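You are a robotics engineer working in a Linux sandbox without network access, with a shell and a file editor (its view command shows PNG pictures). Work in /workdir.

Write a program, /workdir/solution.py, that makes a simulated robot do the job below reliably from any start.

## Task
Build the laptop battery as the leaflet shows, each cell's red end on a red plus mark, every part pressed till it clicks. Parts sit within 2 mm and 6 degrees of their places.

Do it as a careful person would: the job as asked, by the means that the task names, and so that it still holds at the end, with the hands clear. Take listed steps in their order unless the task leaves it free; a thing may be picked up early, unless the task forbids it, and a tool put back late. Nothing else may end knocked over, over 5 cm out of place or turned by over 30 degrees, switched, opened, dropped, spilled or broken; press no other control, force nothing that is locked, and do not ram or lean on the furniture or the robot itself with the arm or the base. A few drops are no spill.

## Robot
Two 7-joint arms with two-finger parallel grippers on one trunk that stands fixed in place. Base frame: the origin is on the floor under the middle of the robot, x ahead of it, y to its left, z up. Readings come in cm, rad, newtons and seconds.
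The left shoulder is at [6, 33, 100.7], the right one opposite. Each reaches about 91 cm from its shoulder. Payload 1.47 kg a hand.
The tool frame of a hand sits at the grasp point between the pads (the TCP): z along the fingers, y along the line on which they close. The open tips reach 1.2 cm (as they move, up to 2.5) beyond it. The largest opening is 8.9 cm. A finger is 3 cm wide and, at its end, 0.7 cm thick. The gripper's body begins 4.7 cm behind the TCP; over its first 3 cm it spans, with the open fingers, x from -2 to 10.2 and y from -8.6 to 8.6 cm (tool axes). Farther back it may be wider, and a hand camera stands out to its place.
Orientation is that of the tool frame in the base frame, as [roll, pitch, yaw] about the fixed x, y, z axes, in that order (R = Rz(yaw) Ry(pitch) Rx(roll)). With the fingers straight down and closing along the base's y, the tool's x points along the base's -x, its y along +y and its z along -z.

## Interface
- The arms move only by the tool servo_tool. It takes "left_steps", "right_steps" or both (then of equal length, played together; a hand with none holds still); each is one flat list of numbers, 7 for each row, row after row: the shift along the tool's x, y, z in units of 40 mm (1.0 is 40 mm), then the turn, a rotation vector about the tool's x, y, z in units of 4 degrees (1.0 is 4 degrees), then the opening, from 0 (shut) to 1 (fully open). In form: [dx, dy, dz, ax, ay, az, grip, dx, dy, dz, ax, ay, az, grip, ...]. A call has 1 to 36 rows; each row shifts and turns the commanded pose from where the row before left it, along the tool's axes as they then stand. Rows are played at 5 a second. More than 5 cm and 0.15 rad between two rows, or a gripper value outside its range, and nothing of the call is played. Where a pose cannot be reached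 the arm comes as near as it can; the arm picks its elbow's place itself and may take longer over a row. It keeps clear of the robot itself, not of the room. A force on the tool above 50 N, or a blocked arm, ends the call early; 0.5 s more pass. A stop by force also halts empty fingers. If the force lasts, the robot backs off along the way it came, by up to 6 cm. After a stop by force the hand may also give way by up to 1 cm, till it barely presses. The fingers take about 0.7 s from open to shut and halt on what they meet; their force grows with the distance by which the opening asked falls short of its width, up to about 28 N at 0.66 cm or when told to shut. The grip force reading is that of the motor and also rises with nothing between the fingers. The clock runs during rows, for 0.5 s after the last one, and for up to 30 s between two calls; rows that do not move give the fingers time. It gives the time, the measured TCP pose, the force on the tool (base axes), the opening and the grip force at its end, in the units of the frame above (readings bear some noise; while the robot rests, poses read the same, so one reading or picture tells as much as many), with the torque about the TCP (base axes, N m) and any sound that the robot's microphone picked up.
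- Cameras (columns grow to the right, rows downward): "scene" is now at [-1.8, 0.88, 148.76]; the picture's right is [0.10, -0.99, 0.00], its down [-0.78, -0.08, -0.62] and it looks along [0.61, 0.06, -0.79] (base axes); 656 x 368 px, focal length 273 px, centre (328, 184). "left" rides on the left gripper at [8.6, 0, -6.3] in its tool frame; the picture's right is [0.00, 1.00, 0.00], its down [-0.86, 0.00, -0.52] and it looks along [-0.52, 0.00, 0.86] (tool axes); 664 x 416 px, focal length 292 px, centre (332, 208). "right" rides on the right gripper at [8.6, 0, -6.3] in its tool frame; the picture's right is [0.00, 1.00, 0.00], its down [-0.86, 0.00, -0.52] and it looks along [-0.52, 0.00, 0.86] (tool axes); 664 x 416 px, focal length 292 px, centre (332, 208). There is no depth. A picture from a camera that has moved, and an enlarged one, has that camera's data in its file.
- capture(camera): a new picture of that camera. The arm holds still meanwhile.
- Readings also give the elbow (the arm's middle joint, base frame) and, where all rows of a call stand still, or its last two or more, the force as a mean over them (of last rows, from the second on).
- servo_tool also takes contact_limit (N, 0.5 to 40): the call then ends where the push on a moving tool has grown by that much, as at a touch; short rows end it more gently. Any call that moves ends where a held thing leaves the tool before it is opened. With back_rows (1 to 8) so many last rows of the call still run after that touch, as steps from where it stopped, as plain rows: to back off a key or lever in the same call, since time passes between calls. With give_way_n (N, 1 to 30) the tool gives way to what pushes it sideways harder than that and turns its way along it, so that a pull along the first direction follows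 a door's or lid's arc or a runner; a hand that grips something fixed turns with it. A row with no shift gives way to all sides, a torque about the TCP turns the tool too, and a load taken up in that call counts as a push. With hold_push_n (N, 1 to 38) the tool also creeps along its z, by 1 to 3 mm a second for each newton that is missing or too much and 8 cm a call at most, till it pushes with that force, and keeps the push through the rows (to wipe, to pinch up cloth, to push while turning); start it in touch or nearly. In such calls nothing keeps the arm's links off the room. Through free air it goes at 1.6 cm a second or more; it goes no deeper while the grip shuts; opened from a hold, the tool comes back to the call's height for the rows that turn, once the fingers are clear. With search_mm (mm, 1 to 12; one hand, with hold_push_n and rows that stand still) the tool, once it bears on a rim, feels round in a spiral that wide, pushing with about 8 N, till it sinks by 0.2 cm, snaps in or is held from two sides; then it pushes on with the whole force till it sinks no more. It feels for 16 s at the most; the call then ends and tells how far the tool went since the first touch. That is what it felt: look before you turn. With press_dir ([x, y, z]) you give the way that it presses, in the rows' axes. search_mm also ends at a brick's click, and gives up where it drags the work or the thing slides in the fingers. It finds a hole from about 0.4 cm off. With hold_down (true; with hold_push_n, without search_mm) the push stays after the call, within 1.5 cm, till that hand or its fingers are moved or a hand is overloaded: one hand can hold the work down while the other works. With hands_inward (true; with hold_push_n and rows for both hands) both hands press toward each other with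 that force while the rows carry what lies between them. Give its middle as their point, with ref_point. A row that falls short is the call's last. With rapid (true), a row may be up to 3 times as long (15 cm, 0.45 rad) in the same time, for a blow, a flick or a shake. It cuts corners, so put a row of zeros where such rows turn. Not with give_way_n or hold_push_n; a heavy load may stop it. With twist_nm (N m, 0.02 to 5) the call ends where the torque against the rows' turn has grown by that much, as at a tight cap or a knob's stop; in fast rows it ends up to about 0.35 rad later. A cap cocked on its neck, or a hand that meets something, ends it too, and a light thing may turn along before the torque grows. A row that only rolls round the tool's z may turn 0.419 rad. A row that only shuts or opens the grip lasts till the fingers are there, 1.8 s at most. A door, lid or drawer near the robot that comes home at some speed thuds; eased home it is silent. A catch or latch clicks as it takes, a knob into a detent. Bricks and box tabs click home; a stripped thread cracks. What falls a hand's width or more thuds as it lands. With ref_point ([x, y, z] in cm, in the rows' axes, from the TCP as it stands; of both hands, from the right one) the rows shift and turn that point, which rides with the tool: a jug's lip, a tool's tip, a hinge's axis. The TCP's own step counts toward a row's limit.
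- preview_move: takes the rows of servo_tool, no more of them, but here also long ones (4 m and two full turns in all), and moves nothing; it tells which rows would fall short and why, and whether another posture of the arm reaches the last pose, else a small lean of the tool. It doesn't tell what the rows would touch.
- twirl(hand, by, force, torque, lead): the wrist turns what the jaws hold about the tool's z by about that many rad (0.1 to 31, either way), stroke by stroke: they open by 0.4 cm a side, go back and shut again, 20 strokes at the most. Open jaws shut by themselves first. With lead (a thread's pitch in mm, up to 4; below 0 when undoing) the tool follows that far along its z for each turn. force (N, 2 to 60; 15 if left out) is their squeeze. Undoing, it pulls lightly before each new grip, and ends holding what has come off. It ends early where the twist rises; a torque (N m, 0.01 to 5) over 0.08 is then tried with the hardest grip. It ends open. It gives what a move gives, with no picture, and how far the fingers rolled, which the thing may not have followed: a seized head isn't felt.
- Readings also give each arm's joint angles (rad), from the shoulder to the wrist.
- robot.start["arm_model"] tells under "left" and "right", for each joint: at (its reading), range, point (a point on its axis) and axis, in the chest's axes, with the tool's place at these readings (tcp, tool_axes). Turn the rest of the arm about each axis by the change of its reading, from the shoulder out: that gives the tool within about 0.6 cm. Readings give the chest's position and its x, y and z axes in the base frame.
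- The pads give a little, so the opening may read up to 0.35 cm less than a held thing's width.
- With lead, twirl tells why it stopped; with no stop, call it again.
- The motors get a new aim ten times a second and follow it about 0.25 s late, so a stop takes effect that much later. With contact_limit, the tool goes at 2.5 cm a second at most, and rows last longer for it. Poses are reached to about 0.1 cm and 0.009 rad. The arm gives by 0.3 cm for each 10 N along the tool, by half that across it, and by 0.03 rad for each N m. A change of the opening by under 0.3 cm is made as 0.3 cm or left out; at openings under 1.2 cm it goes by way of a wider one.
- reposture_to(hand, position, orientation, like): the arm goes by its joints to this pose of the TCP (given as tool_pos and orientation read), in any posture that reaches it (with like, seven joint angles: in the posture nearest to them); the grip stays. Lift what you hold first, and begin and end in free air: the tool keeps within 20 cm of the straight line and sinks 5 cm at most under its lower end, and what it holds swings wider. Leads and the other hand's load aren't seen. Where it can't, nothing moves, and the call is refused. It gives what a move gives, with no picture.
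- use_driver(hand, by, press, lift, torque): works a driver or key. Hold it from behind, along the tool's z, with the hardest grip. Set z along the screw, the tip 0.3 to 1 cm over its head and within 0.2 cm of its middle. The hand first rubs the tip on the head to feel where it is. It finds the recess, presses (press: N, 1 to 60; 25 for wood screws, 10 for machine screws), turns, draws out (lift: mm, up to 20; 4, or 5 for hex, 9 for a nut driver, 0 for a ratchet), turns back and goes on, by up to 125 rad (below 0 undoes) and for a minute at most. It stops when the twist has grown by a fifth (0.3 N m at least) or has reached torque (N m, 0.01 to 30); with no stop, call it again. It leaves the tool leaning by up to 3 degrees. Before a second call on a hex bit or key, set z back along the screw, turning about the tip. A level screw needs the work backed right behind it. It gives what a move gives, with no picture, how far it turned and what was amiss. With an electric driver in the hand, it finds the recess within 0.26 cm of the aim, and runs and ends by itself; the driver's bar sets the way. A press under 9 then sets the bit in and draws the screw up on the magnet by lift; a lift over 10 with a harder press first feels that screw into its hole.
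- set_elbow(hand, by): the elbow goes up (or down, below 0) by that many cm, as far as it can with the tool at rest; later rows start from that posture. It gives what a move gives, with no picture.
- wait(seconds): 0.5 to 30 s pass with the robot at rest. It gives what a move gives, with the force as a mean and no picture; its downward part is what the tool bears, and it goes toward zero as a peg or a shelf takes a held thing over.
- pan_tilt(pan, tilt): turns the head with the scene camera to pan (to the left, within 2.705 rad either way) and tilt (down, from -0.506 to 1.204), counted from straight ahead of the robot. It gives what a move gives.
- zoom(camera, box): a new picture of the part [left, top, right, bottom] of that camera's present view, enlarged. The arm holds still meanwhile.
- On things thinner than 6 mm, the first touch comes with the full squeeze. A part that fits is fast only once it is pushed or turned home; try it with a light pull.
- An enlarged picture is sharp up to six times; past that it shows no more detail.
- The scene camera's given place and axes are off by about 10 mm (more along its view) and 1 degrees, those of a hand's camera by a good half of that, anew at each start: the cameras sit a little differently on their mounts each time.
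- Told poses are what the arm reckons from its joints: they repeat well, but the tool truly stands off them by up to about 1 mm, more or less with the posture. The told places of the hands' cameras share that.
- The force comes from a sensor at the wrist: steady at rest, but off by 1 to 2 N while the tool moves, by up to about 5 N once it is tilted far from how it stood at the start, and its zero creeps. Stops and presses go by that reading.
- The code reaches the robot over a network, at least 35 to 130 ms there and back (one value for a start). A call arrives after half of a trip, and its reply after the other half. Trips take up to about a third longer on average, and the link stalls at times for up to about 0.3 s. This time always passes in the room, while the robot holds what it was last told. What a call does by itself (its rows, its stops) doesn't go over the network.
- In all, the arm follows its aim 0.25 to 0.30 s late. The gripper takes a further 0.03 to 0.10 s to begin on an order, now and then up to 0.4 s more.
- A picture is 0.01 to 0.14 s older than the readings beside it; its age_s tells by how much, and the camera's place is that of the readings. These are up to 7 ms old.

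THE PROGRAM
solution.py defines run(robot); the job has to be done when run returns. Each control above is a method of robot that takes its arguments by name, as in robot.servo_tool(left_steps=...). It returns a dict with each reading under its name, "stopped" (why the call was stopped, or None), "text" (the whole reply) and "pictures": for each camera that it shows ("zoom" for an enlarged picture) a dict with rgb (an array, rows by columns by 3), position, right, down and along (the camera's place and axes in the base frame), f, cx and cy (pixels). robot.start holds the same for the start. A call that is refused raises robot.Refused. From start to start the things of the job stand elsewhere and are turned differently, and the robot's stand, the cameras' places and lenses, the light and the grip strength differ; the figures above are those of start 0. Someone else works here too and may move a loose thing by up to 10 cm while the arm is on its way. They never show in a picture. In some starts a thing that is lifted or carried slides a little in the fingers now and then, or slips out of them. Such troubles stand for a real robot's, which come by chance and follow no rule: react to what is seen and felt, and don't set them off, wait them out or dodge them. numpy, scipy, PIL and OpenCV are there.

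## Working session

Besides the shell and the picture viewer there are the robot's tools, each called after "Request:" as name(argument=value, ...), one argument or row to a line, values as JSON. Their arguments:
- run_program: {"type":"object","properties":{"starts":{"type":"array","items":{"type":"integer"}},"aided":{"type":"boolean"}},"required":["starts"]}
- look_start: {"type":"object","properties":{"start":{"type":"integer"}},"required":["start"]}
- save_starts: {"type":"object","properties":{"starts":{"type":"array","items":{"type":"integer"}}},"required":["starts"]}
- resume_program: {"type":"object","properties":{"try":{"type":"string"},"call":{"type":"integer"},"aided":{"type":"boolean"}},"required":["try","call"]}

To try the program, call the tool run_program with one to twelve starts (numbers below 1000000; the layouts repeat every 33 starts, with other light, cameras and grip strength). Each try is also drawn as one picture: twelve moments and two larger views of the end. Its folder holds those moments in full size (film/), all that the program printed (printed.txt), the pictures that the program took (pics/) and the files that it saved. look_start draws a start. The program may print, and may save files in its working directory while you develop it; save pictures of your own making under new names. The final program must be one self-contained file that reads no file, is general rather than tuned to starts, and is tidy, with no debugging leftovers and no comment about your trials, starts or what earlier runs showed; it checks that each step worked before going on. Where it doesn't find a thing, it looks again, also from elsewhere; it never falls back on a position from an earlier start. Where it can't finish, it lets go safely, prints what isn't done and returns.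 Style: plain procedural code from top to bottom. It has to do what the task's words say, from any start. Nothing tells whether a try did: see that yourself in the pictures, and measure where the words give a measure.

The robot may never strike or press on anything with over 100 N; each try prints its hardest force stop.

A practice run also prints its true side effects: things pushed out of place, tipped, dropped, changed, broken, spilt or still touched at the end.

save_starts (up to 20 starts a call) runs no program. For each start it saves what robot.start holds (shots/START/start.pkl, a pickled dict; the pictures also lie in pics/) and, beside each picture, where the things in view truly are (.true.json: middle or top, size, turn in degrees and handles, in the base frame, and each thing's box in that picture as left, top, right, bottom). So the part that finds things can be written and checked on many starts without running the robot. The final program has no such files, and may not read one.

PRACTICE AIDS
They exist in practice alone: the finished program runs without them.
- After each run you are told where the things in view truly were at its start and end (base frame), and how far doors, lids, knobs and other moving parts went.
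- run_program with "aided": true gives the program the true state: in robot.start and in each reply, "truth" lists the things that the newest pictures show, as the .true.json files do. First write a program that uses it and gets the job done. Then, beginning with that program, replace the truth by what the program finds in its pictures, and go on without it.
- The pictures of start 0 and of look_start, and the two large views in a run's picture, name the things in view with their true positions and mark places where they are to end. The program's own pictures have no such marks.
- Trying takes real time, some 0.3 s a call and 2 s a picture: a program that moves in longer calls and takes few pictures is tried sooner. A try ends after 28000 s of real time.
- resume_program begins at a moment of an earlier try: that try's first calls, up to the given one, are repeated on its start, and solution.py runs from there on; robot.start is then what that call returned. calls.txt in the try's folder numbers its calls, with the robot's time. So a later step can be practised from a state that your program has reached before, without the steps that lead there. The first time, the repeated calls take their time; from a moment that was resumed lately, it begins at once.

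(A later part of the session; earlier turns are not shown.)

```bash
cd /workdir; cat src/a_head.py src/b_arm.py src/c_cam.py src/d_travel.py
```

```text
"""Builds the laptop battery in the leaflet's order: control board, contact block,
far row of cells, near row of cells, lid, two feet.

Lengths are in cm and poses are 4x4 matrices.  A part's x runs along its length to its
marked end (plug, fins, red cap, triangle) and its z is up.  The tray's frame lies on the
work board under the tray's middle, with x toward the contact block.
"""
import itertools

import cv2
import numpy as np
from scipy.ndimage import correlate1d, gaussian_filter1d, minimum_filter1d
from scipy.optimize import least_squares
from scipy.spatial.transform import Rotation

HANDS = ("left", "right")
FULL_OPENING = 8.88
CAMERA_PITCH = 31.2
ROUGH_BENCH_HEIGHT = 75.0

# The kit, as half sizes.
HALF = {"board": (6.45, 0.8, 0.4), "block": (1.4, 0.8, 0.8), "cell": (3.25, 0.9, 0.9),
        "lid": (11.3, 3.4, 0.65), "foot": (1.2, 0.8, 0.55),
        "tray": (11.3, 3.4, 0.6), "riser": (5.0, 0.45, 0.35)}
RIDGE_HALF, RIDGE_MIDDLE = (5.5, 1.0, 0.45), (0, 0, 1.1)
TRAY_FLOOR = 0.3
PLUS_MARKS = np.array([(x + 2.37, y + 0.07, TRAY_FLOOR) for y in (2.1, -2.1) for x in (-6.9, 0.0, 6.9)])

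# The middles of the seated parts in the tray's frame, in the leaflet's order.
SEATS = {"board": [(-1.4, 0.0, 0.7)], "block": [(10.5, 0.0, 1.1)],
         "cell": [(x, y, 1.25) for y in (2.1, -2.1) for x in (-6.9, 0.0, 6.9)],
         "lid": [(0.0, 0.0, 1.85)], "foot": [(-8.6, 0.0, 3.05), (8.6, 0.0, 3.05)]}

# Where the fingers may be on a part that goes into its seat: lowest corner, least and most x.
SEAT_GRIP = {"board": (-0.25, 1.4, 1.4), "block": (0.35, -0.5, 0.5), "cell": (-0.32, -1.0, 1.0),
             "lid": (0.8, -4.0, 4.0), "foot": (-0.1, -0.5, 0.5)}
# How high over its seat a part rests before it is pressed.
PROUD = {"board": 0.12, "block": 0.12, "cell": 0.57, "lid": 0.12, "foot": 0.12}
HOVER, APPROACH, RELAY_COST = 3.0, 5.0, 3.0
HARDEST_PRESS = 36.0

# The work board and what is fixed on it, in the tray's frame: x from, x to, y from, y to, top.
WORK_BOARD = (-35.0, 35.0, -18.5, 14.5, 0.0)
RISER, RISER_MIDDLE = (-7.0, 3.0, -9.95, -9.05, 0.7), (-2.0, -9.5, 0.35)
STUDS = [(x - 0.3, x + 0.3, y - 0.2, y + 0.2, 0.4)
         for x in (-22.9, -18.1, 18.1, 22.9) for y in (-7.0, -5.1, -1.5, 0.4, 4.0, 5.9)]
TRAY_WALLS = [(-11.3, 11.3, 3.1, 3.4, 1.2), (-11.3, 11.3, -3.4, -3.1, 1.2), (-11.3, -11.0, -3.4, 3.4, 1.2)]
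TRAY_HOLDERS = [(x - 1.2, x + 1.2, y - 1.0, y + 1.0, 1.0) for x in (-10.8, 10.8) for y in (-3.1, 3.1)]
TRAY_POSTS = [(x - 0.3, x + 0.3, y - 0.15, y + 0.15, 1.2) for x in (-9.3, -4.55, -2.4, 2.4, 4.55, 9.3) for y in (-1, 1)]
TRAY_PLATES = [(x - 0.2, x + 0.2, y - 0.6, y + 0.6, 1.6) for x in (-10.4, -3.45, 3.45, 10.4) for y in (-2.1, 2.1)]
FITTINGS = [WORK_BOARD, RISER, *STUDS, (-11.3, 11.3, -3.4, 3.4, TRAY_FLOOR),
            *TRAY_WALLS, *TRAY_HOLDERS, *TRAY_POSTS, *TRAY_PLATES]
TABLE_LEVEL = -0.8
LEAFLET_SLOPE, LEAFLET_HEIGHT = 1.8, 25.0
BENCH, MAP_CELL = (-48.0, 48.0, -22.0, 38.0), 0.1

now = {}        # the newest readings
clicks = []     # the clicks heard from the part in work
arms = {}       # kinematic model of each arm
aim = {}        # commanded tool pose of each hand
jaws = {}       # commanded opening of each hand
mount = {}      # told camera pose in each tool frame
lens = {}       # true camera pose in each told camera frame
white = {}      # colour of the work board in each camera
tray = {}       # tray pose as each hand reckons it
world = {}      # work board frame, leaflet, loose parts and seated parts


# ---------------------------------------------------------------- poses

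def pose(position=(0, 0, 0), turn=None):
    result = np.eye(4)
    result[:3, 3] = position
    if turn is not None:
        result[:3, :3] = turn
    return result


def turned(axes, degrees):
    """A pure turn about the named axes, each taken as the turns before it left them."""
    return pose(turn=Rotation.from_euler(axes.upper(), degrees, degrees=True).as_matrix())


def nudge(six):
    return pose(six[:3], Rotation.from_rotvec(six[3:]).as_matrix())


def inverse(frame):
    return np.linalg.inv(frame)


def apply(frame, points):
    return np.asarray(points, float) @ frame[:3, :3].T + frame[:3, 3]


def raised(frame, by):
    return pose((0, 0, by)) @ frame


def heading(vector):
    return np.degrees(np.arctan2(vector[1], vector[0]))


def angle(a, b):
    return np.degrees(np.arccos(np.clip(np.dot(a, b), -1, 1)))


def tool_turn(yaw, pitch=0.0, roll=0.0):
    """Fingers down with the camera's side toward yaw; a positive pitch lifts that side."""
    return turned("zxy", [yaw, 180 + roll, pitch])


def grid(*axes):
    return np.array(list(itertools.product(*axes)), float)


def corners(half):
    return grid((-1, 1), (-1, 1), (-1, 1)) * half


# ---------------------------------------------------------------- arm kinematics

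def load_arms(start):
    chest = pose(start["chest position"], np.array(start["chest axes"]).T)
    for hand in HANDS:
        model = start["arm_model"][hand]
        axes = np.array(model["axis"]) @ chest[:3, :3].T
        arms[hand] = {"at": np.array(model["at"]), "range": np.array(model["range"]),
                      "point": apply(chest, model["point"]),
                      "axis": axes / np.linalg.norm(axes, axis=1, keepdims=True),
                      "tool": chest @ pose(model["tcp"], np.array(model["tool_axes"]).T)}


def forward(hand, joints):
    """The tool's pose and the Jacobian (turns weighted as 30 cm a radian)."""
    arm = arms[hand]
    turns = Rotation.from_rotvec(arm["axis"] * (joints - arm["at"])[:, None]).as_matrix()
    chain, points, axes = np.eye(4), [], []
    for turn, point, axis in zip(turns, arm["point"], arm["axis"]):
        points.append(apply(chain, point))
        axes.append(chain[:3, :3] @ axis)
        chain = chain @ pose(point - turn @ point, turn)
    tool, axes = chain @ arm["tool"], np.array(axes)
    return tool, np.vstack([np.cross(axes, tool[:3, 3] - points).T, 30 * axes.T])


def posture(hand, goal):
    """Joint angles with the elbow up and room to every limit, or None."""
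    arm = arms[hand]
    wrist = apply(goal, (0, 0, -24.7)) - arm["point"][0]
    if not 22 < np.linalg.norm(wrist) < 73:
        return None
    swing = np.arctan2(wrist[1], wrist[0]) * np.sign(arm["axis"][0][2])
    moving = [0, 1, 3, 4, 5, 6]
    for upper_arm_roll in (0.0, -0.4, 0.4):
        joints = np.array([swing, 0.5, upper_arm_roll, 1.6, 0.0, 1.1, 0.0])
        tool, jacobian = forward(hand, joints)
        joints[6] = np.arctan2(np.cross(tool[:3, 0], goal[:3, 0]) @ jacobian[3:, 6] / 30,
                               tool[:3, 0] @ goal[:3, 0])
        for _ in range(25):
            tool, jacobian = forward(hand, joints)
            twist = Rotation.from_matrix(goal[:3, :3] @ tool[:3, :3].T).as_rotvec()
            error = np.r_[goal[:3, 3] - tool[:3, 3], 30 * twist]
            if np.linalg.norm(error) < 0.02:
                break
            jacobian = jacobian[:, moving]
            step = np.linalg.solve(jacobian.T @ jacobian + 0.5 * np.eye(6), jacobian.T @ error)
            joints[moving] += step * min(1.0, 0.4 / np.abs(step).max())
        else:
            return None
        joints[6] = (joints[6] + np.pi) % (2 * np.pi) - np.pi
        if joints[3] < 0.68:
            return None
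        low, high = arm["range"].T
        if np.all((joints > low + 0.15) & (joints < high - 0.15)) and joints[5] > 0.2:
            return joints
    return None


# ---------------------------------------------------------------- moving

def take_readings(reply):
    now.update(reply)
    heard = str(reply.get("heard"))
    if "snap" in heard or "click" in heard:
        clicks.append(reply["clock"])
    if "pop" in heard:
        clicks.clear()
    return reply


def read_tool(hand):
    turn = Rotation.from_euler("xyz", now[hand + "_orientation"]).as_matrix()
    return pose(now[hand + "_tool_pos"], turn)


def servo(robot, hand, goal, step=1.5, **options):
    """Moves in a straight line from the commanded pose; tells whether it got there."""
    start = aim[hand]
    shift = goal[:3, 3] - start[:3, 3]
    twist = Rotation.from_matrix(start[:3, :3].T @ goal[:3, :3]).as_rotvec()
    count = int(np.clip(np.ceil(max(np.linalg.norm(shift) / step, np.linalg.norm(twist) / 0.07)), 1, 36))
    rows = []
    for row in range(count):
        axes = (start @ nudge(np.r_[0, 0, 0, twist * row / count]))[:3, :3]
        rows += [*(axes.T @ shift / count / 4), *(np.degrees(twist) / count / 4), jaws[hand] / FULL_OPENING]
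    reply = take_readings(robot.servo_tool(**{hand + "_steps": [float(v) for v in rows]}, **options))
    if not reply["stopped"]:
        aim[hand] = goal
        return True
    reached = read_tool(hand)
    part = np.clip((reached[:3, 3] - start[:3, 3]) @ shift / max(shift @ shift, 1e-9), 0, 1)
    aim[hand] = pose(part * shift) @ start @ nudge(np.r_[0, 0, 0, twist * part])
    if np.linalg.norm(aim[hand][:3, 3] - reached[:3, 3]) > 0.3:
        aim[hand] = reached
    return False


def feel(robot, hand, goal, step=0.15):
    """Moves slowly toward the goal; tells whether it touched something on the way."""
    return not servo(robot, hand, goal, step=step, contact_limit=3.5)


def set_jaws(robot, hand, opening):
    jaws[hand] = opening
    servo(robot, hand, aim[hand])


def reposture(robot, hand, goal, joints):
    angles = Rotation.from_matrix(goal[:3, :3]).as_euler("xyz")
    try:
        reply = take_readings(robot.reposture_to(hand=hand, position=goal[:3, 3].tolist(),
                                                 orientation=angles.tolist(), like=joints.tolist()))
    except robot.Refused:
        return False
    aim[hand] = read_tool(hand) if reply["stopped"] else goal
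    return not reply["stopped"]


# ---------------------------------------------------------------- pictures

def tip_reach(opening):
    """How far the finger tips stand beyond the tool's origin at this opening."""
    return float(np.interp(opening, (0, 1.6, 2.2, 3.1, 4.5, 6.7, 8.9), (2.48, 2.53, 2.53, 2.5, 2.38, 1.96, 1.24)))


def told_camera(picture):
    axes = np.stack([picture["right"], picture["down"], picture["along"]], axis=1)
    return pose(picture["position"], Rotation.from_matrix(axes).as_matrix())


def project(view, points):
    local = apply(inverse(view["camera"]), points)
    return local[..., :2] / np.maximum(local[..., 2:], 0.5) * view["f"] + view["centre"]


def sample(image, pixels, outside=0):
    pixels = (pixels - 0.5).astype(np.float32)
    return cv2.remap(image, pixels[..., 0], pixels[..., 1], cv2.INTER_LINEAR, borderValue=outside)


def finger_mask(view, opening):
    """1 where the fingers and their links leave the picture free."""
    free = np.ones(view["rgb"].shape[:2], np.uint8)
    tip, gap = tip_reach(opening), opening / 2
    for side in (-1, 1):
        plate = grid((-1.68, 1.68), (gap - 0.08, gap + 0.75), (tip + 0.06, tip - 4.2))
        back = grid((-1.0, 1.0), (gap, gap + 1.4), (tip - 0.8, tip - 4.2))
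        links = np.vstack([grid((-1.7, 1.7), (gap - 0.08, gap + 1.7), (tip - 3.9,)),
                           grid((-1.7, 1.7), (0.3, gap + 5.5), (tip - 7.0,))])
        for shape in (plate, back, links):
            pixels = project(view, apply(view["tool"], shape * (1, side, 1)))
            cv2.fillConvexPoly(free, cv2.convexHull(np.round(pixels - 0.5).astype(np.int32)), 0)
    return free


def photograph(robot, hand, points=None):
    """A picture from the hand, enlarged round the given points, with its camera's true pose."""
    servo(robot, hand, aim[hand])
    whole = robot.start["pictures"][hand]
    if points is None:
        picture = take_readings(robot.capture(camera=hand))["pictures"][hand]
    else:
        size = np.array(whole["rgb"].shape[1::-1], float)
        pixels = project({"camera": aim[hand] @ mount[hand] @ lens[hand], "f": whole["f"],
                          "centre": (whole["cx"], whole["cy"])}, points)
        half = size / 2 * np.clip((np.ptp(pixels, axis=0) / size).max(), 0.2, 0.98)
        middle = np.clip((pixels.min(axis=0) + pixels.max(axis=0)) / 2, half, size - half)
        box = np.r_[middle - half, middle + half].tolist()
        picture = take_readings(robot.zoom(camera=hand, box=box))["pictures"]["zoom"]
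    told = told_camera(picture)
    view = {"rgb": picture["rgb"].astype(np.float32) / white[hand], "f": picture["f"],
            "centre": (picture["cx"], picture["cy"]), "told": told, "hand": hand,
            "camera": told @ lens[hand], "tool": told @ inverse(mount[hand])}
    view["free"] = finger_mask(view, now[hand + "_opening"])
    return view


def top_view(view, frame, span, cell):
    """The picture laid out on the frame's xy plane: colours, validity and each pixel's xy."""
    xs, ys = (np.arange(low + cell / 2, high, cell) for low, high in (span[:2], span[2:]))
    xy = np.stack(np.meshgrid(xs, ys), axis=-1)
    pixels = project(view, apply(frame, np.dstack([xy, np.zeros(xy.shape[:2])])))
    shrink = cell * view["f"] / abs(view["camera"][2, 3] - frame[2, 3])
    image = sample(cv2.GaussianBlur(view["rgb"], (0, 0), max(0.4, 0.4 * shrink)), pixels)
    return image, sample(view["free"].astype(np.float32), pixels) > 0.99, xy


def blobs(mask, cell, least, most):
    """The connected patches of the mask with an area between least and most (cm2)."""
    count, labels, stats, _ = cv2.connectedComponentsWithStats(mask.astype(np.uint8))
    return [labels == k for k in range(1, count) if least < stats[k, cv2.CC_STAT_AREA] * cell ** 2 < most]


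def morph(mask, operation, size, cell):
    pixels = 2 * int(size / cell / 2) + 1
    kernel = cv2.getStructuringElement(cv2.MORPH_ELLIPSE, (pixels, pixels))
    return cv2.morphologyEx(mask.astype(np.uint8), operation, kernel) > 0


def is_red(image):
    red, green, blue = np.moveaxis(image, -1, 0)
    return (red > 1.6 * green + 0.03) & (red > 1.6 * blue + 0.03)


def finger_points(opening, width=None):
    """Points on the fingers (tool frame), with the stretch that they cross in closing to the width."""
    tip, gap = tip_reach(opening), opening / 2
    inner = gap if width is None else width / 2 + 0.1
    finger = np.vstack([grid(np.linspace(-1.6, 1.6, 9), (inner, gap, gap + 0.33, gap + 0.65), (tip,)),
                        grid((-1.6, 1.6), (gap, gap + 0.65), tip - np.array([0.5, 1.0, 2.0, 3.0])),
                        grid(np.linspace(-1.0, 1.0, 5), (gap + 1.0, gap + 1.3), (tip - 0.9,))])
    return np.vstack([finger, finger * (1, -1, 1)])


def body_points(opening):
    """Points a little outside the finger links, the gripper's body, the camera and the wrist."""
    tip, gap = tip_reach(opening), opening / 2
    return np.vstack([grid((-2.0, 2.0), (-gap - 2.0, gap + 2.0), (tip - 3.7,)),
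                      grid((-2.3, 2.3), (-gap - 6.2, gap + 6.2), (tip - 6.5,)),
                      grid((-2.5, 2.0, 6.5, 10.8), (-4.5, -1.5, 1.5, 4.5), (-4.2,)),
                      grid((-4.5, 11.2), (-5.0, 0.0, 5.0), (-9.0, -13.0)),
                      grid((-6.0, 0.0, 6.0), (-6.0, 0.0, 6.0), (-18.0, -24.0))])


def cargo_points(kind, held):
    steps = [np.linspace(-half, half, int(2 * half) + 2) for half in HALF[kind]]
    return apply(held, grid(steps[0], steps[1], steps[2][[0, -1]]))


def travel(robot, hand, goal, cargo=np.zeros((0, 3))):
    """Goes by the joints to the goal, on a way that keeps the hand and its load off everything."""
    joints = posture(hand, goal)
    if joints is None:
        return False
    if "bench" not in world:
        return reposture(robot, hand, goal, joints)
    heights = widened(height_map(), 0.5)
    points = np.vstack([finger_points(now[hand + "_opening"]), body_points(now[hand + "_opening"]), cargo])
    start = aim[hand]
    needed = min(0.8, headroom(heights, apply(start, points)).min() - 0.2)
    if headroom(heights, apply(goal, points)).min() < 0.3:
        return False
    routes = [[], [pose(goal[:3, 3], start[:3, :3])]]
    for shift in ((0, 0, 3), (-6, 0, 3), (-6, 0, 9), (-14, 0, 6), (-14, 0, 14)):
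        routes += [[pose(shift) @ start], [pose(shift) @ goal], [pose(shift) @ start, pose(shift) @ goal]]
    for route in routes:
        stops = [np.array(now[hand + "_joint angles"]), *(posture(hand, stop) for stop in route), joints]
        if any(stop is None for stop in stops):
            continue
        way = np.vstack([np.linspace(a, b, int(np.abs(a - b).max() / 0.05) + 2) for a, b in zip(stops, stops[1:])])
        if all(headroom(heights, apply(forward(hand, angles)[0], points)).min() > min(needed, 0.3) for angles in way):
            return all(reposture(robot, hand, stop, angles) for stop, angles in zip(route + [goal], stops[1:]))
    return False


def park(robot, hand):
    side = 1 if hand == "left" else -1
    goal = pose(arms[hand]["point"][0] + (30, 2 * side, -2)) @ tool_turn(0)
    if np.linalg.norm(aim[hand] - goal) > 0.01 and not travel(robot, hand, goal):
        raise RuntimeError(f"the {hand} arm cannot be drawn back")


def take_over(robot, hand):
    """Draws the other arm back, so that this one has the bench to itself."""
    park(robot, HANDS[1 - HANDS.index(hand)])
    world["hand"] = hand


def hands_in_turn():
    """Both hands, the one that is over the bench first."""
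    return sorted(HANDS, key=lambda hand: hand != world["hand"])


def span(hand, point):
    return np.linalg.norm((point - arms[hand]["point"][0])[:2])


def look_down(robot, hand, target, height, yaws):
    """Brings the camera straight over the target, with the first yaw that the arm can take."""
    for pitch in (CAMERA_PITCH, 18.0):
        for yaw in yaws:
            turn = tool_turn(yaw, pitch)
            if travel(robot, hand, pose(target + (0, 0, height) - apply(turn, mount[hand][:3, 3])) @ turn):
                return True
    return False


def look_from(robot, hand, target, distance, yaws, pitch=0.0):
    """Points the camera at the target from one of these sides, leaning the hand to reach."""
    outward = heading(target - arms[hand]["point"][0])
    for lean in (0, 8, 16, 24, 32):
        for yaw in yaws:
            turn = turned("zyz", [outward, -lean, -outward]) @ tool_turn(yaw, pitch)
            if travel(robot, hand, pose(target - apply(turn @ mount[hand], (0, 0, distance))) @ turn):
                return True
    return False
```

```bash
cd /workdir; cat src/e_cal.py src/f_see.py
```

```text
# ---------------------------------------------------------------- tray and camera calibration

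def spot_tray(view, height):
    """The tray's rough pose from its six red squares, or None."""
    cell, frame = 0.1, pose((*view["camera"][:2, 3], height + TRAY_FLOOR))
    image, valid, xy = top_view(view, frame, (-35, 35, -35, 35), cell)
    squares = blobs(morph(is_red(image) & valid, cv2.MORPH_CLOSE, 0.4, cell), cell, 0.3, 2.2)
    spots = np.array([xy[square].mean(axis=0) @ (1, 1j) for square in squares])
    marks = PLUS_MARKS[:, :2] @ (1, 1j)
    best, found = 0.0, None
    for first, last in itertools.permutations(spots, 2):
        scale = (last - first) / (marks[2] - marks[0])
        if not 0.8 < abs(scale) < 1.25:
            continue
        origin = first - scale * marks[0]
        matches = np.sum(np.abs((origin + scale * marks)[:, None] - spots).min(axis=1) < 0.7)
        if matches < 5:
            continue
        guess = frame @ pose((origin.real, origin.imag, -TRAY_FLOOR)) @ turned("z", np.degrees(np.angle(scale)))
        ends = apply(guess, grid((13.2 * abs(scale), -8.5 * abs(scale)), (-0.4, 0.4), (TRAY_FLOOR,)))
        shade = sample(view["rgb"], project(view, ends)[None]).mean(axis=(0, 2))
        score = matches + shade[:2].mean() - shade[2:].mean()
        if score > best:
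            best, found = score, guess
    return found


def plus_pixels(view, guess):
    """The middles of the white crosses that show clearly: (mark's number, pixel)."""
    cell = 0.025
    arm = np.abs(np.arange(-0.5 + cell / 2, 0.5, cell))
    bar = (arm[:, None] < 0.36) & (arm[None, :] < 0.085)
    cross = cv2.GaussianBlur((bar | bar.T).astype(np.float32), (0, 0), 1.5)
    found = []
    for number, mark in enumerate(PLUS_MARKS):
        frame = guess @ pose(mark)
        image, valid, _ = top_view(view, frame, (-1.1, 1.1, -1.1, 1.1), cell)
        match = cv2.matchTemplate(np.ascontiguousarray(image[..., 1]), cross, cv2.TM_CCOEFF_NORMED)
        if valid.all() and match.max() > 0.85:
            weight = np.maximum(match - match.max() + 0.05, 0)
            row, column = [(weight * index).sum() / weight.sum() for index in np.indices(match.shape)]
            offset = (np.array([column, row]) - (len(match) - 1) / 2) * cell
            found.append((number, project(view, apply(frame, (*offset, 0)))))
    return found


def solve_camera(hand, sightings, height=None):
    """Fits the camera's mounting error and the tray's pose to the crosses seen."""
    guess = tray[hand]

    def tray_of(values):
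        return guess @ nudge(np.r_[values[6:9], 0, 0, values[9]])

    def misses(values):
        marks = apply(tray_of(values), PLUS_MARKS)
        rows = [0.01 * values[:3], values[3:6]]
        for view, number, pixel in sightings:
            camera = view["told"] @ nudge(values[:6])
            miss = project({**view, "camera": camera}, marks[number]) - pixel
            rows.append(miss * 25 / view["f"])
        if height is not None:
            rows.append([5 * (tray_of(values)[2, 3] - height)])
        return np.concatenate(rows)

    solution = least_squares(misses, np.zeros(10), loss="soft_l1", f_scale=0.05)
    lens[hand], tray[hand] = nudge(solution.x[:6]), tray_of(solution.x)
    return np.median(np.abs(solution.fun))


def find_tray(robot, hand):
    """Looks over the bench ahead until the tray shows."""
    for x, y in ((55, 0), (55, 15), (55, -15), (68, 0), (45, 0)):
        if look_down(robot, hand, np.array([x, y, ROUGH_BENCH_HEIGHT]), 34, (0, 30, -30)):
            view = photograph(robot, hand)
            view["rgb"] /= np.percentile(view["rgb"][view["free"] > 0], 80, axis=0)
            found = spot_tray(view, ROUGH_BENCH_HEIGHT)
            if found is not None:
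                return found
    raise RuntimeError("the tray was not found")


def calibrate(robot, hand):
    """Learns the camera's true mounting, the colour cast and the tray's pose for this hand."""
    along = heading(tray[hand][:3, 0])
    middle = apply(tray[hand], PLUS_MARKS.mean(axis=0))
    sightings, mounts = [], []
    for yaw, pitch, shift in ((90, CAMERA_PITCH, 0), (90, CAMERA_PITCH, 11), (90, CAMERA_PITCH, -11),
                              (180, 5, 0), (-90, 5, 7), (-90, 5, -7), (0, 20, 0)):
        if not look_from(robot, hand, middle + shift * tray[hand][:3, 0], 26, [along + yaw], pitch):
            continue
        view = photograph(robot, hand, apply(tray[hand], corners((15, 6, 0.1))))
        mounts.append(inverse(read_tool(hand)) @ view["told"])
        if not sightings:
            image, valid, xy = top_view(view, tray[hand], (-16, 16, -7, 7), 0.1)
            pale = valid & (image.mean(axis=2) > np.percentile(image.mean(axis=2)[valid], 70))
            colour = np.median(image[pale], axis=0)
            white[hand] = white[hand] * colour
            view["rgb"] /= colour
        guess = spot_tray(view, tray[hand][2, 3])
        if guess is not None and guess[:3, 0] @ tray[hand][:3, 0] > 0.9:
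            sightings += [(view, number, pixel) for number, pixel in plus_pixels(view, guess)]
    if len(sightings) < 14 or solve_camera(hand, sightings) > 0.06:
        raise RuntimeError(f"the {hand} camera could not be calibrated on the tray")
    mean = np.mean(mounts, axis=0)
    mount[hand] = pose(mean[:3, 3], Rotation.from_matrix(mean[:3, :3]).as_matrix())

    # A touch on the tray's floor ties the heights seen to the finger tips.
    set_jaws(robot, hand, 0.0)
    for x in (0.0, 6.9, -6.9):
        for flip in (0, 180):
            floor = raised(tray[hand], TRAY_FLOOR + tip_reach(0)) @ pose((x, 0, 0)) @ tool_turn(flip)
            if travel(robot, hand, raised(floor, 4)):
                servo(robot, hand, raised(floor, 1.2))
                touched = feel(robot, hand, raised(floor, -1.0))
                height = read_tool(hand)[2, 3] - tip_reach(0) - TRAY_FLOOR
                servo(robot, hand, raised(floor, 5))
                if touched and abs(height - tray[hand][2, 3]) < 0.6:
                    solve_camera(hand, sightings, height)
                    set_jaws(robot, hand, FULL_OPENING)
                    return
    raise RuntimeError(f"the {hand} hand did not feel the tray's floor")


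def prepare(robot):
    for store in (now, clicks, arms, world):
        store.clear()
    take_readings(robot.start)
    load_arms(robot.start)
    for hand in HANDS:
        aim[hand], jaws[hand] = read_tool(hand), FULL_OPENING
        mount[hand] = inverse(aim[hand]) @ told_camera(robot.start["pictures"][hand])
        lens[hand], white[hand] = np.eye(4), np.full(3, 160, np.float32)
    for hand in HANDS:
        park(robot, hand)
    tray["left"] = find_tray(robot, "left")
    calibrate(robot, "left")
    park(robot, "left")
    tray["right"] = tray["left"]
    calibrate(robot, "right")
    strips = round((BENCH[1] - BENCH[0]) / MAP_CELL)
    world.update(bench=tray["right"], hand="right", leaflet=np.full(strips, BENCH[3]),
                 loose=[], seated=[], missed=[], laid=[])


# ---------------------------------------------------------------- seeing the parts

def ramp(value, nothing, full):
    return np.clip((value - nothing) / (full - nothing), 0, 1)


def likeness(colour, image):
    """How much each pixel looks like the named surface."""
    red, green, blue = np.log(np.moveaxis(image, -1, 0) + 0.02)
    blueness = blue - (red + green) / 2
    if colour == "teal":
        return ramp(green - red, 0.25, 0.5) * ramp(blue - green, 0.1, 0.03) * ramp(blue - green, -0.16, -0.1)
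    if colour == "green":
        return ramp(green - red, 0.1, 0.25) * ramp(blue - green, -0.05, -0.11)
    if colour == "red":
        return ramp(green - red, -0.35, -0.7)
    if colour == "yellow":
        return ramp(blueness, -0.15, -0.45) * ramp(green - red, -0.55, -0.4)
    if colour == "grey":
        return ramp(blueness, -0.015, 0.04) * ramp(blueness, 0.14, 0.08) * ramp(green, -1.3, -0.7)
    if colour == "dark":
        return ramp(green, 0.0, -1.3) * ramp(blueness, 0.3, 0.14)
    return ramp(green, -1.3, 0.0)


def box(half, middle=(0, 0, 0), rounding=0.0, chamfer=0.0):
    """Points that span a box whose upright edges are rounded and whose others are chamfered."""
    turns = np.radians(np.arange(0, 360, 22.5))
    ring = np.c_[np.cos(turns), np.sin(turns), 0 * turns]
    rims = [corners(np.array(half) - (rounding, rounding, drop))[:, None] + ring * (rounding - chamfer + drop)
            for drop in (0.0, chamfer)]
    return np.unique(np.reshape(rims, (-1, 3)), axis=0) + middle


def barrel(start, end, radius):
    return np.array([(x, radius * np.cos(a), radius * np.sin(a))
                     for x in (start, end) for a in np.radians(np.arange(0, 360, 10))])


# The convex surfaces whose outlines are fitted to the pictures.
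SURFACES = {
    "board": [("green", box((6.44, 0.795, 0.065), (0, 0, -0.335))), ("pale", box((0.47, 0.61, 0.19), (5.7, 0, 0)))],
    "block": [("yellow", box((1.39, 0.79, 0.8), rounding=0.12, chamfer=0.04))],
    "cell": [("teal", barrel(-3.23, 2.24, 0.875)), ("red", barrel(2.24, 3.235, 0.893))],
    "lid": [("dark", box((11.27, 3.39, 0.43), (0, 0, -0.04))), ("pale", box((5.03, 0.66, 0), (0, -2.2, 0.6)))],
    "foot": [("grey", box((1.18, 0.775, 0.535), rounding=0.17)),
             *[("grey", box((1.16, 0.755, 0), (0, 0, z), 0.17)) for z in (0.535, -0.535)]]}

# What tells a part from above: colour, least share of it, x from, x to, y from, y to.
PATTERNS = {
    "lid": [("dark", 0.5, -10.5, 9.5, -1.0, 3.0), ("pale", 0.45, -4.7, 4.7, -2.7, -1.7),
            ("dark", 0.5, -10.5, -5.8, -2.8, -1.5), ("dark", 0.5, 5.8, 10.5, -2.8, -1.5)],
    "board": [("green", 0.4, -6.2, -2.3, -0.6, 0.6), ("green", 0.3, 2.3, 5.0, -0.6, 0.6),
              ("pale", 0.55, 5.3, 6.1, -0.4, 0.4)],
    "cell": [("teal", 0.55, -3.1, 2.0, -0.7, 0.7), ("red", 0.45, 2.3, 3.2, -0.7, 0.7)],
    "block": [("yellow", 0.45, -1.4, 1.4, -0.8, 0.8)],
    "foot": [("grey", 0.5, -1.15, 1.15, -0.75, 0.75)]}


def outline(view, points):
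    """Evenly spread points on the shape's outline in the view, and their outward normals."""
    pixels = project(view, points)
    ring = cv2.convexHull(pixels.astype(np.float32), returnPoints=False)[:, 0]
    ring = np.r_[ring, ring[0]]
    sides = np.diff(pixels[ring], axis=0)
    length = np.r_[0, np.cumsum(np.linalg.norm(sides, axis=1) + 1e-6)]
    count = int(np.clip(np.linalg.norm(np.ptp(points, axis=0)) * 12, 48, 120))
    spots = (np.arange(count) + 0.5) / count * length[-1]
    side = np.searchsorted(length, spots) - 1
    normals = sides[side, ::-1] * (1, -1) / np.diff(length)[side, None]
    return np.stack([np.interp(spots, length, axis) for axis in points[ring].T], axis=1), normals


def find_edges(view, colour, points, reach):
    """Looks across the shape's outline for the surface's edge.  Gives the outline's visible
    points, the plane through the camera in which each one's edge lies, and its clearness."""
    points, normals = outline(view, points)
    local = apply(inverse(view["camera"]), points)
    scale = view["f"] / np.maximum(local[:, 2:], 0.5)
    step = max(0.02, 0.5 / np.median(scale))
    count = int(np.ceil(reach / step))
    offsets = np.arange(-count - 6, count + 7) * step * scale
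    pixels = project(view, points)[:, None] + offsets[..., None] * normals[:, None]
    tangent = (normals[:, ::-1] * (1, -1) * scale * step)[:, None]
    profile = np.mean([sample(view["rgb"], pixels + k * tangent) for k in range(-3, 4)], axis=0)
    free = sample(view["free"], pixels) > 0

    inward = np.r_[np.ones(5), 0, 0, 0, -np.ones(5)] / 5
    contrast = correlate1d(likeness(colour, profile), inward, axis=1)
    slope = gaussian_filter1d(np.log(profile + 0.1), 1.2, axis=1, order=1)
    sharpness = np.linalg.norm(slope, axis=2) + 2 * np.ptp(slope, axis=2)
    if colour == "grey" and reach < 0.3:
        # Shaded grey has no tint, but its edges are crisper than those of shadows.
        step_up = slope.mean(axis=2)
        contrast = np.maximum(contrast, 9 * np.abs(step_up - gaussian_filter1d(step_up, 4, axis=1)))
    score = (sharpness * np.maximum(contrast, 0) * minimum_filter1d(free, 13, axis=1))[:, 6:-6]
    best, rows = score.argmax(axis=1) + 6, np.arange(len(points))
    near = best[:, None] + np.arange(-2, 3)
    peak = sharpness[rows[:, None], near] ** 3 + 1e-12
    found = project(view, points) + normals * ((offsets[rows[:, None], near] * peak).sum(1) / peak.sum(1))[:, None]
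    planes = np.c_[normals, -np.sum(normals * (found - view["centre"]), axis=1) / view["f"]]
    planes = planes / np.linalg.norm(planes, axis=1, keepdims=True) @ view["camera"][:3, :3].T
    planes = np.c_[planes, -planes @ view["camera"][:3, 3]]
    clear = ramp(contrast[rows, best], 0.05, 0.25) * ramp(sharpness[rows, best], 0.01, 0.03) * (score.max(axis=1) > 0)
    visible = free[:, count:count + 13].all(axis=1)
    return points[visible], planes[visible], clear[visible]


def faces(view, frame, points):
    """Whether the surface is turned to the camera; a flat one shows from its outer side only."""
    eye = apply(inverse(frame), view["camera"][:3, 3])
    return np.ptp(points[:, 2]) > 0 or eye[2] * np.sign(points[0, 2]) > 0.3 * np.linalg.norm(eye)


def fit_part(kind, guess, views, slack, reach=0.6, swell=0.001):
    """Fits the part's outline to the views.  The slack says how far the pose may leave the
    guess along and about its own axes (cm, degrees), the swell how far blur may shift all
    edges outward.  Gives the pose and the share of the outline that lies on an edge."""
    stiffness = (0.1 / np.r_[slack[:3], np.radians(slack[3:]), swell]) ** 2
    change, share = np.zeros(7), 0.0
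    for width in np.r_[reach, np.geomspace(reach, 0.12, 5)]:
        frame = guess @ nudge(change[:6])
        found = [find_edges(view, colour, apply(frame, points), width)
                 for view in views for colour, points in SURFACES[kind] if faces(view, frame, points)]
        points, planes, clear = (np.concatenate(column) for column in zip(*found))
        if clear.sum() < 8:
            share = 0.0
            continue
        misses = np.sum(points * planes[:, :3], axis=1) + planes[:, 3] + change[6]
        turning = np.cross(points - frame[:3, 3], planes[:, :3])
        slopes = np.c_[planes[:, :3] @ guess[:3, :3], turning @ guess[:3, :3], np.ones(len(points))]
        step = np.zeros(7)
        for spread in width * np.array([0.6, 0.4, 0.25, 0.25]):
            weights = clear / (1 + ((misses + slopes @ step) / spread) ** 2) ** 2
            step = -np.linalg.solve(slopes.T * weights @ slopes + np.diag(stiffness),
                                    slopes.T * weights @ misses + stiffness * change)
        change += step
        share = np.mean(clear * np.exp(-((misses + slopes @ step) / 0.08) ** 2))
    return guess @ nudge(change[:6]), share
```

```bash
cd /workdir; cat src/g_map.py src/h_look.py
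```

```text
# ---------------------------------------------------------------- what lies on the bench

def bench_view(view, level, cell):
    return top_view(view, raised(world["bench"], level), BENCH, cell)


def note_leaflet(view):
    """Notes, for each strip of the bench, where the leaflet's foot stands behind the work board."""
    image, valid, xy = bench_view(view, TABLE_LEVEL, MAP_CELL)
    paper = (image[..., 2] < 1.02 * image[..., :2].mean(axis=2)) & (image[..., 1] > 0.45)
    paper = morph(paper & valid & (xy[..., 1] > WORK_BOARD[3] + 0.6), cv2.MORPH_OPEN, 0.5, MAP_CELL)
    for sheet in blobs(paper, MAP_CELL, 12, np.inf):
        foot = minimum_filter1d(np.where(sheet, xy[..., 1], np.inf).min(axis=0), 15)
        world["leaflet"] = np.minimum(world["leaflet"], foot)


def height_map(without=None, loose=True):
    """The height of whatever stands on the bench, in the tray's frame."""
    ys = np.arange(BENCH[2] + MAP_CELL / 2, BENCH[3], MAP_CELL)
    heights = np.clip((ys[:, None] - world["leaflet"]) * LEAFLET_SLOPE, 0, LEAFLET_HEIGHT) + TABLE_LEVEL
    solids = [grid(area[:2], area[2:4], area[4:]) for area in FITTINGS]
    for part in world["seated"] + [part for part in world["loose"] if loose and part is not without]:
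        frame = inverse(world["bench"]) @ part["pose"]
        solids.append(apply(frame, corners(HALF[part["kind"]])))
        if part["kind"] == "lid":
            solids.append(apply(frame, corners(RIDGE_HALF) + RIDGE_MIDDLE))
    tops = np.full(heights.shape, TABLE_LEVEL, np.float32)
    for solid in sorted(solids, key=lambda solid: solid[:, 2].max()):
        cells = ((solid[:, :2] - (BENCH[0], BENCH[2])) / MAP_CELL).astype(np.int32)
        cv2.fillConvexPoly(tops, cv2.convexHull(cells), solid[:, 2].max())
    return np.maximum(heights, tops).astype(np.float32)


def widened(heights, margin):
    size = 2 * round(margin / MAP_CELL) + 1
    return cv2.dilate(heights, cv2.getStructuringElement(cv2.MORPH_ELLIPSE, (size, size)))


def headroom(heights, points):
    """How high each point (base frame) stands over the height map."""
    local = apply(inverse(world["bench"]), points)
    cells = ((local[..., :2] - (BENCH[0], BENCH[2])) / MAP_CELL).astype(int)
    cells = np.clip(cells, 0, np.array(heights.shape[::-1]) - 1)
    return local[..., 2] - heights[cells[..., 1], cells[..., 0]]


def match_pattern(kind, shares, valid, cell):
    """For each pixel, how well the part's pattern lies there, and at what heading."""
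    size = int(np.hypot(*HALF[kind][:2]) / cell) + 5
    offsets = np.stack(np.meshgrid(*[np.arange(-size, size + 1) * cell] * 2), axis=-1) @ (1, 1j)

    def mean_over(image, local, area, margin=0.0):
        inside = (ramp(np.minimum(local.real - area[0], area[1] - local.real) + margin, -cell / 2, cell / 2)
                  * ramp(np.minimum(local.imag - area[2], area[3] - local.imag) + margin, -cell / 2, cell / 2))
        return cv2.filter2D(image, -1, (inside / inside.sum()).astype(np.float32), borderType=cv2.BORDER_CONSTANT)

    headings = np.arange(0, 360 if len(PATTERNS[kind]) > 1 else 180, 10)
    scores = []
    for degrees in headings:
        local = offsets * np.exp(-1j * np.radians(degrees))
        gains = [mean_over(shares[colour], local, area) - least for colour, least, *area in PATTERNS[kind]]
        if kind == "foot":
            gains[0] -= 1.5 * ramp(mean_over(shares["grey"], local, PATTERNS[kind][0][2:], 0.9), 0.55, 1)
        scores.append(np.where(np.min(gains, axis=0) > 0, np.mean(gains, axis=0), 0))
    return np.max(scores, axis=0) * valid, headings[np.argmax(scores, axis=0)]


def hides(view, part, point, margin):
    """Whether the part, grown by the margin, covers the point in this view."""
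    shape = project(view, apply(part["pose"], corners(np.array(HALF[part["kind"]]) + (margin, margin, 0))))
    return cv2.pointPolygonTest(cv2.convexHull(shape.astype(np.float32)), project(view, point).tolist(), False) > 0


def in_sight(view, part):
    half = np.array(HALF[part["kind"]]) + 0.3
    points = grid(np.linspace(-1, 1, 9), np.linspace(-1, 1, 3), (0,)) * half
    return sample(view["free"], project(view, apply(part["pose"], points))[None]).mean()


def find_parts(view):
    """The loose parts that show in a view from above."""
    cell, level = 0.25, 1.0
    image, valid, xy = bench_view(view, level, cell)
    valid &= xy[..., 1] < np.interp(xy[..., 0], np.linspace(*BENCH[:2], len(world["leaflet"])), world["leaflet"]) + 1
    left, top, width, height = cv2.boundingRect(valid.astype(np.uint8))
    image, valid, xy = (array[top:top + height, left:left + width] for array in (image, valid, xy))
    spots = apply(world["bench"], np.dstack([xy, np.full(valid.shape, level)]))
    ground = spots[..., 2] - headroom(widened(height_map(loose=False), 0.4), spots)
    shares = {colour: likeness(colour, image) * valid for pattern in PATTERNS.values() for colour, *_ in pattern}

    # The feet differ from the work board by a faint tint only, so the board's own tint is taken out.
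    bare = valid & (np.ptp(image, axis=2) < 0.04 * image[..., 1]) & (np.abs(ground - world["bench"][2, 3]) < 0.2)
    weight = bare[..., None] + np.full(3, 1e-3, np.float32)
    tint = cv2.GaussianBlur(np.where(bare[..., None], image, 1) * weight, (0, 0), 4 / cell)
    evened = image * cv2.GaussianBlur(weight, (0, 0), 4 / cell) / tint
    shares["grey"] = ramp(likeness("grey", evened), 0.42, 0.72) * ramp(evened[..., 1], 0.45, 0.55) * valid

    eye, found = view["camera"][:3, 3], []
    riser = {"kind": "riser", "pose": world["bench"] @ pose(RISER_MIDDLE)}
    closed = any(part["kind"] == "lid" for part in world["seated"])
    for kind in PATTERNS:
        if sum(part["kind"] == kind for part in world["seated"]) == len(SEATS[kind]):
            continue
        scores, headings = match_pattern(kind, shares, valid, cell)
        peaks = np.argwhere((scores > 0) & (scores == cv2.dilate(scores, np.ones((5, 5), np.uint8))))
        for spot in sorted(map(tuple, peaks), key=lambda spot: -scores[spot]):
            others = [part for part in found + world["seated"] if part["kind"] == kind]
            if kind == "foot" and not closed:
                others = found + [{"kind": "tray", "pose": raised(world["bench"], HALF["tray"][2])}]
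            if kind == "foot" and hides(view, riser, spots[spot], 0.35):
                continue
            if any(hides(view, other, spots[spot], 0.3 if other["kind"] == kind else 0.7) for other in others):
                continue
            middle = eye + (spots[spot] - eye) * (ground[spot] + HALF[kind][2] - eye[2]) / (spots[spot][2] - eye[2])
            guess = pose(middle, world["bench"][:3, :3]) @ turned("z", headings[spot])
            fitted, share = fit_part(kind, guess, [view], (1, 1, 0.05, 0.5, 0.5, 20))
            if share > 0.4 or kind != "lid":
                found.append({"kind": kind, "pose": fitted if share > 0.4 else guess})
    return [part for part in found if in_sight(view, part) > 0.85]


def note_parts(view):
    """Brings the list of loose parts up to date for the stretch of bench that the view shows."""
    note_leaflet(view)
    found = find_parts(view)
    kept = [old for old in world["loose"] if in_sight(view, old) < 1 and not any(
        new["kind"] == old["kind"] and hides(view, new, old["pose"][:3, 3], 0.4) for new in found)]
    world["loose"] = kept + found


def lying_poses(kind, rough):
    """The ways in which a part seen from above at this rough pose may lie."""
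    level = pose(rough[:3, 3]) @ turned("z", heading(rough[:3, 0]))
    if kind in ("block", "foot"):
        turns = [turned("zyz", [toward, 28, yaw - toward]) for toward in range(0, 360, 60) for yaw in (-20, 20)]
        turns += [turned("z", yaw) @ side for yaw in (-25, 0, 25) for side in (pose(), turned("x", 90), turned("y", 90))]
    else:
        turns = [turned("y", pitch) for pitch in (0, -10, 10)]
    return [raised(level, rise) @ turn for rise in (0, -0.7) for turn in turns]


def settle(kind, frame):
    """Of the poses in which a cell or a foot looks the same, the most upright one.
    A foot that the robot has laid down itself is known to lie as it was laid."""
    if kind == "cell":
        return frame @ turned("x", np.degrees(np.arctan2(-frame[2, 1], frame[2, 2])))
    laid = [other[:3, 2] for other in world["laid"] if np.linalg.norm(other[:2, 3] - frame[:2, 3]) < 2]
    top = np.array([0, 0, 0.4]) + (laid[-1] if laid else 0)
    return frame @ turned("x", 180) if kind == "foot" and frame[:3, 2] @ top < 0 else frame


def locate(kind, rough, views):
    """The part's whole pose from views of several sides, and how well it fits them."""
    slack = (2, 2, 2, 0.1 if kind == "cell" else 30, 30, 30)
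    fits = [fit_part(kind, guess, views, slack) for guess in lying_poses(kind, rough)]
    frame, share = fit_part(kind, max(fits, key=lambda fit: fit[1])[0], views, slack, 0.25)
    up = max(np.vstack([frame[:3, :3].T, -frame[:3, :3].T]), key=lambda axis: axis[2])
    if kind in ("block", "foot") and angle(up, (0, 0, 1)) < 5:
        # So slight a tilt of so small a part is an error of the fit: it lies flat.
        frame = pose(frame[:3, 3], Rotation.from_rotvec(np.cross(up, (0, 0, 1))).as_matrix() @ frame[:3, :3])
    return settle(kind, frame), share


def block_sense(frame, views):
    """Which way up and round the block lies, by its dark fins; None while they do not show."""
    across = np.linspace(-0.6, 0.6, 31)
    patches = [(1, (0, 0, 1), grid(np.linspace(0.75, 1.25, 12), across, (0.8,)).reshape(12, 31, 3)),
               (1, (1, 0, 0), grid((1.39,), across, np.linspace(0.3, 0.7, 12)).reshape(31, 12, 3).swapaxes(0, 1)),
               (-1, (1, 0, 0), grid((1.39,), across, np.linspace(-0.72, -0.5, 12)).reshape(31, 12, 3).swapaxes(0, 1))]
    options = [frame @ turned("zx", [yaw, roll]) for yaw in (0, 180) for roll in (0, 90, 180, 270)]
    scores = np.zeros(len(options))
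    for number, option in enumerate(options):
        for sign, normal, points in patches:
            ripples = []
            for view in views:
                pixels, sight = project(view, apply(option, points)), view["camera"][:3, 3] - option[:3, 3]
                facing = angle(option[:3, :3] @ normal, sight / np.linalg.norm(sight)) < 68
                if facing and sample(view["free"], pixels).all():
                    profile = sample(view["rgb"], pixels)[..., 0].mean(axis=0)
                    ripples.append(np.abs(profile[2:] - profile[:-2]).mean() / profile.mean())
            if ripples:
                scores[number] += sign * (ramp(max(ripples), 0.05, 0.15) - 0.3)
    second, best = np.argsort(scores)[-2:]
    return options[best] if scores[best] > max(0.6, scores[second] + 0.5) else None


def picture_of(robot, hand, kind, frame, margin):
    return photograph(robot, hand, apply(frame, corners(np.array(HALF[kind]) + (margin, margin, 0))))


def survey(robot, wide=False):
    """Looks the whole bench over; a wide survey also looks from other places."""
    for hand in hands_in_turn():
        take_over(robot, hand)
        set_jaws(robot, hand, FULL_OPENING)
        side = np.sign(apply(inverse(world["bench"]), arms[hand]["point"][0])[0])
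        for x, y in ((32, -5), (30, 14), (6, 14), (6, -6), (10, -18)) if wide else ((19, 6), (19, -14)):
            if look_down(robot, hand, apply(world["bench"], (side * x, y, 0)), 32, (0, 20, -20, 180)):
                note_parts(photograph(robot, hand))


def examine(robot, hand, part):
    """Finds the part afresh from above, then measures it from two or three sides.
    Gives its new entry in the list of loose parts, or None if it is not there."""
    kind, middle = part["kind"], part["pose"][:3, 3]
    distance = 26 if kind == "lid" else 20
    outward = heading(middle - arms[hand]["point"][0])
    along = heading(part["pose"][:3, 0])
    yaws = [outward + turn for turn in (0, 45, -45, 90, -90, 135, -135)]
    if kind in ("lid", "board"):
        yaws = sorted((along + 90, along - 90), key=lambda yaw: -np.cos(np.radians(yaw - outward))) + yaws
    take_over(robot, hand)
    set_jaws(robot, hand, FULL_OPENING)
    if not look_down(robot, hand, middle, distance, yaws):
        return None
    note_parts(photograph(robot, hand))
    near = [other for other in world["loose"]
            if other["kind"] == kind and np.linalg.norm((other["pose"][:3, 3] - middle)[:2]) < 3]
    if not near:
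        return None
    part = min(near, key=lambda other: np.linalg.norm(other["pose"][:3, 3] - middle))
    rough, along = part["pose"], heading(part["pose"][:3, 0])
    views = [picture_of(robot, hand, kind, rough, 2.5)]
    for sides in [(90, -90, 0, 180)] + [(0, 180, 45, -135)] * (kind in ("block", "foot")):
        if look_from(robot, hand, rough[:3, 3], distance, along + np.array(sides[:2])) or \
                look_from(robot, hand, rough[:3, 3], distance, along + np.array(sides[2:])):
            views.append(picture_of(robot, hand, kind, rough, 2.5))
    frame, share = locate(kind, rough, views)
    if share < 0.5:
        return None
    if kind == "block":
        sensed = block_sense(frame, views)
        for side in (180, 0, -90, 90):
            if sensed is None and look_from(robot, hand, frame[:3, 3], distance, [heading(frame[:3, 0]) + side], -12):
                views.append(picture_of(robot, hand, kind, frame, 2.0))
                sensed = block_sense(frame, views)
        if sensed is None:
            return None
        frame = sensed
    part["pose"] = frame
    return part
```

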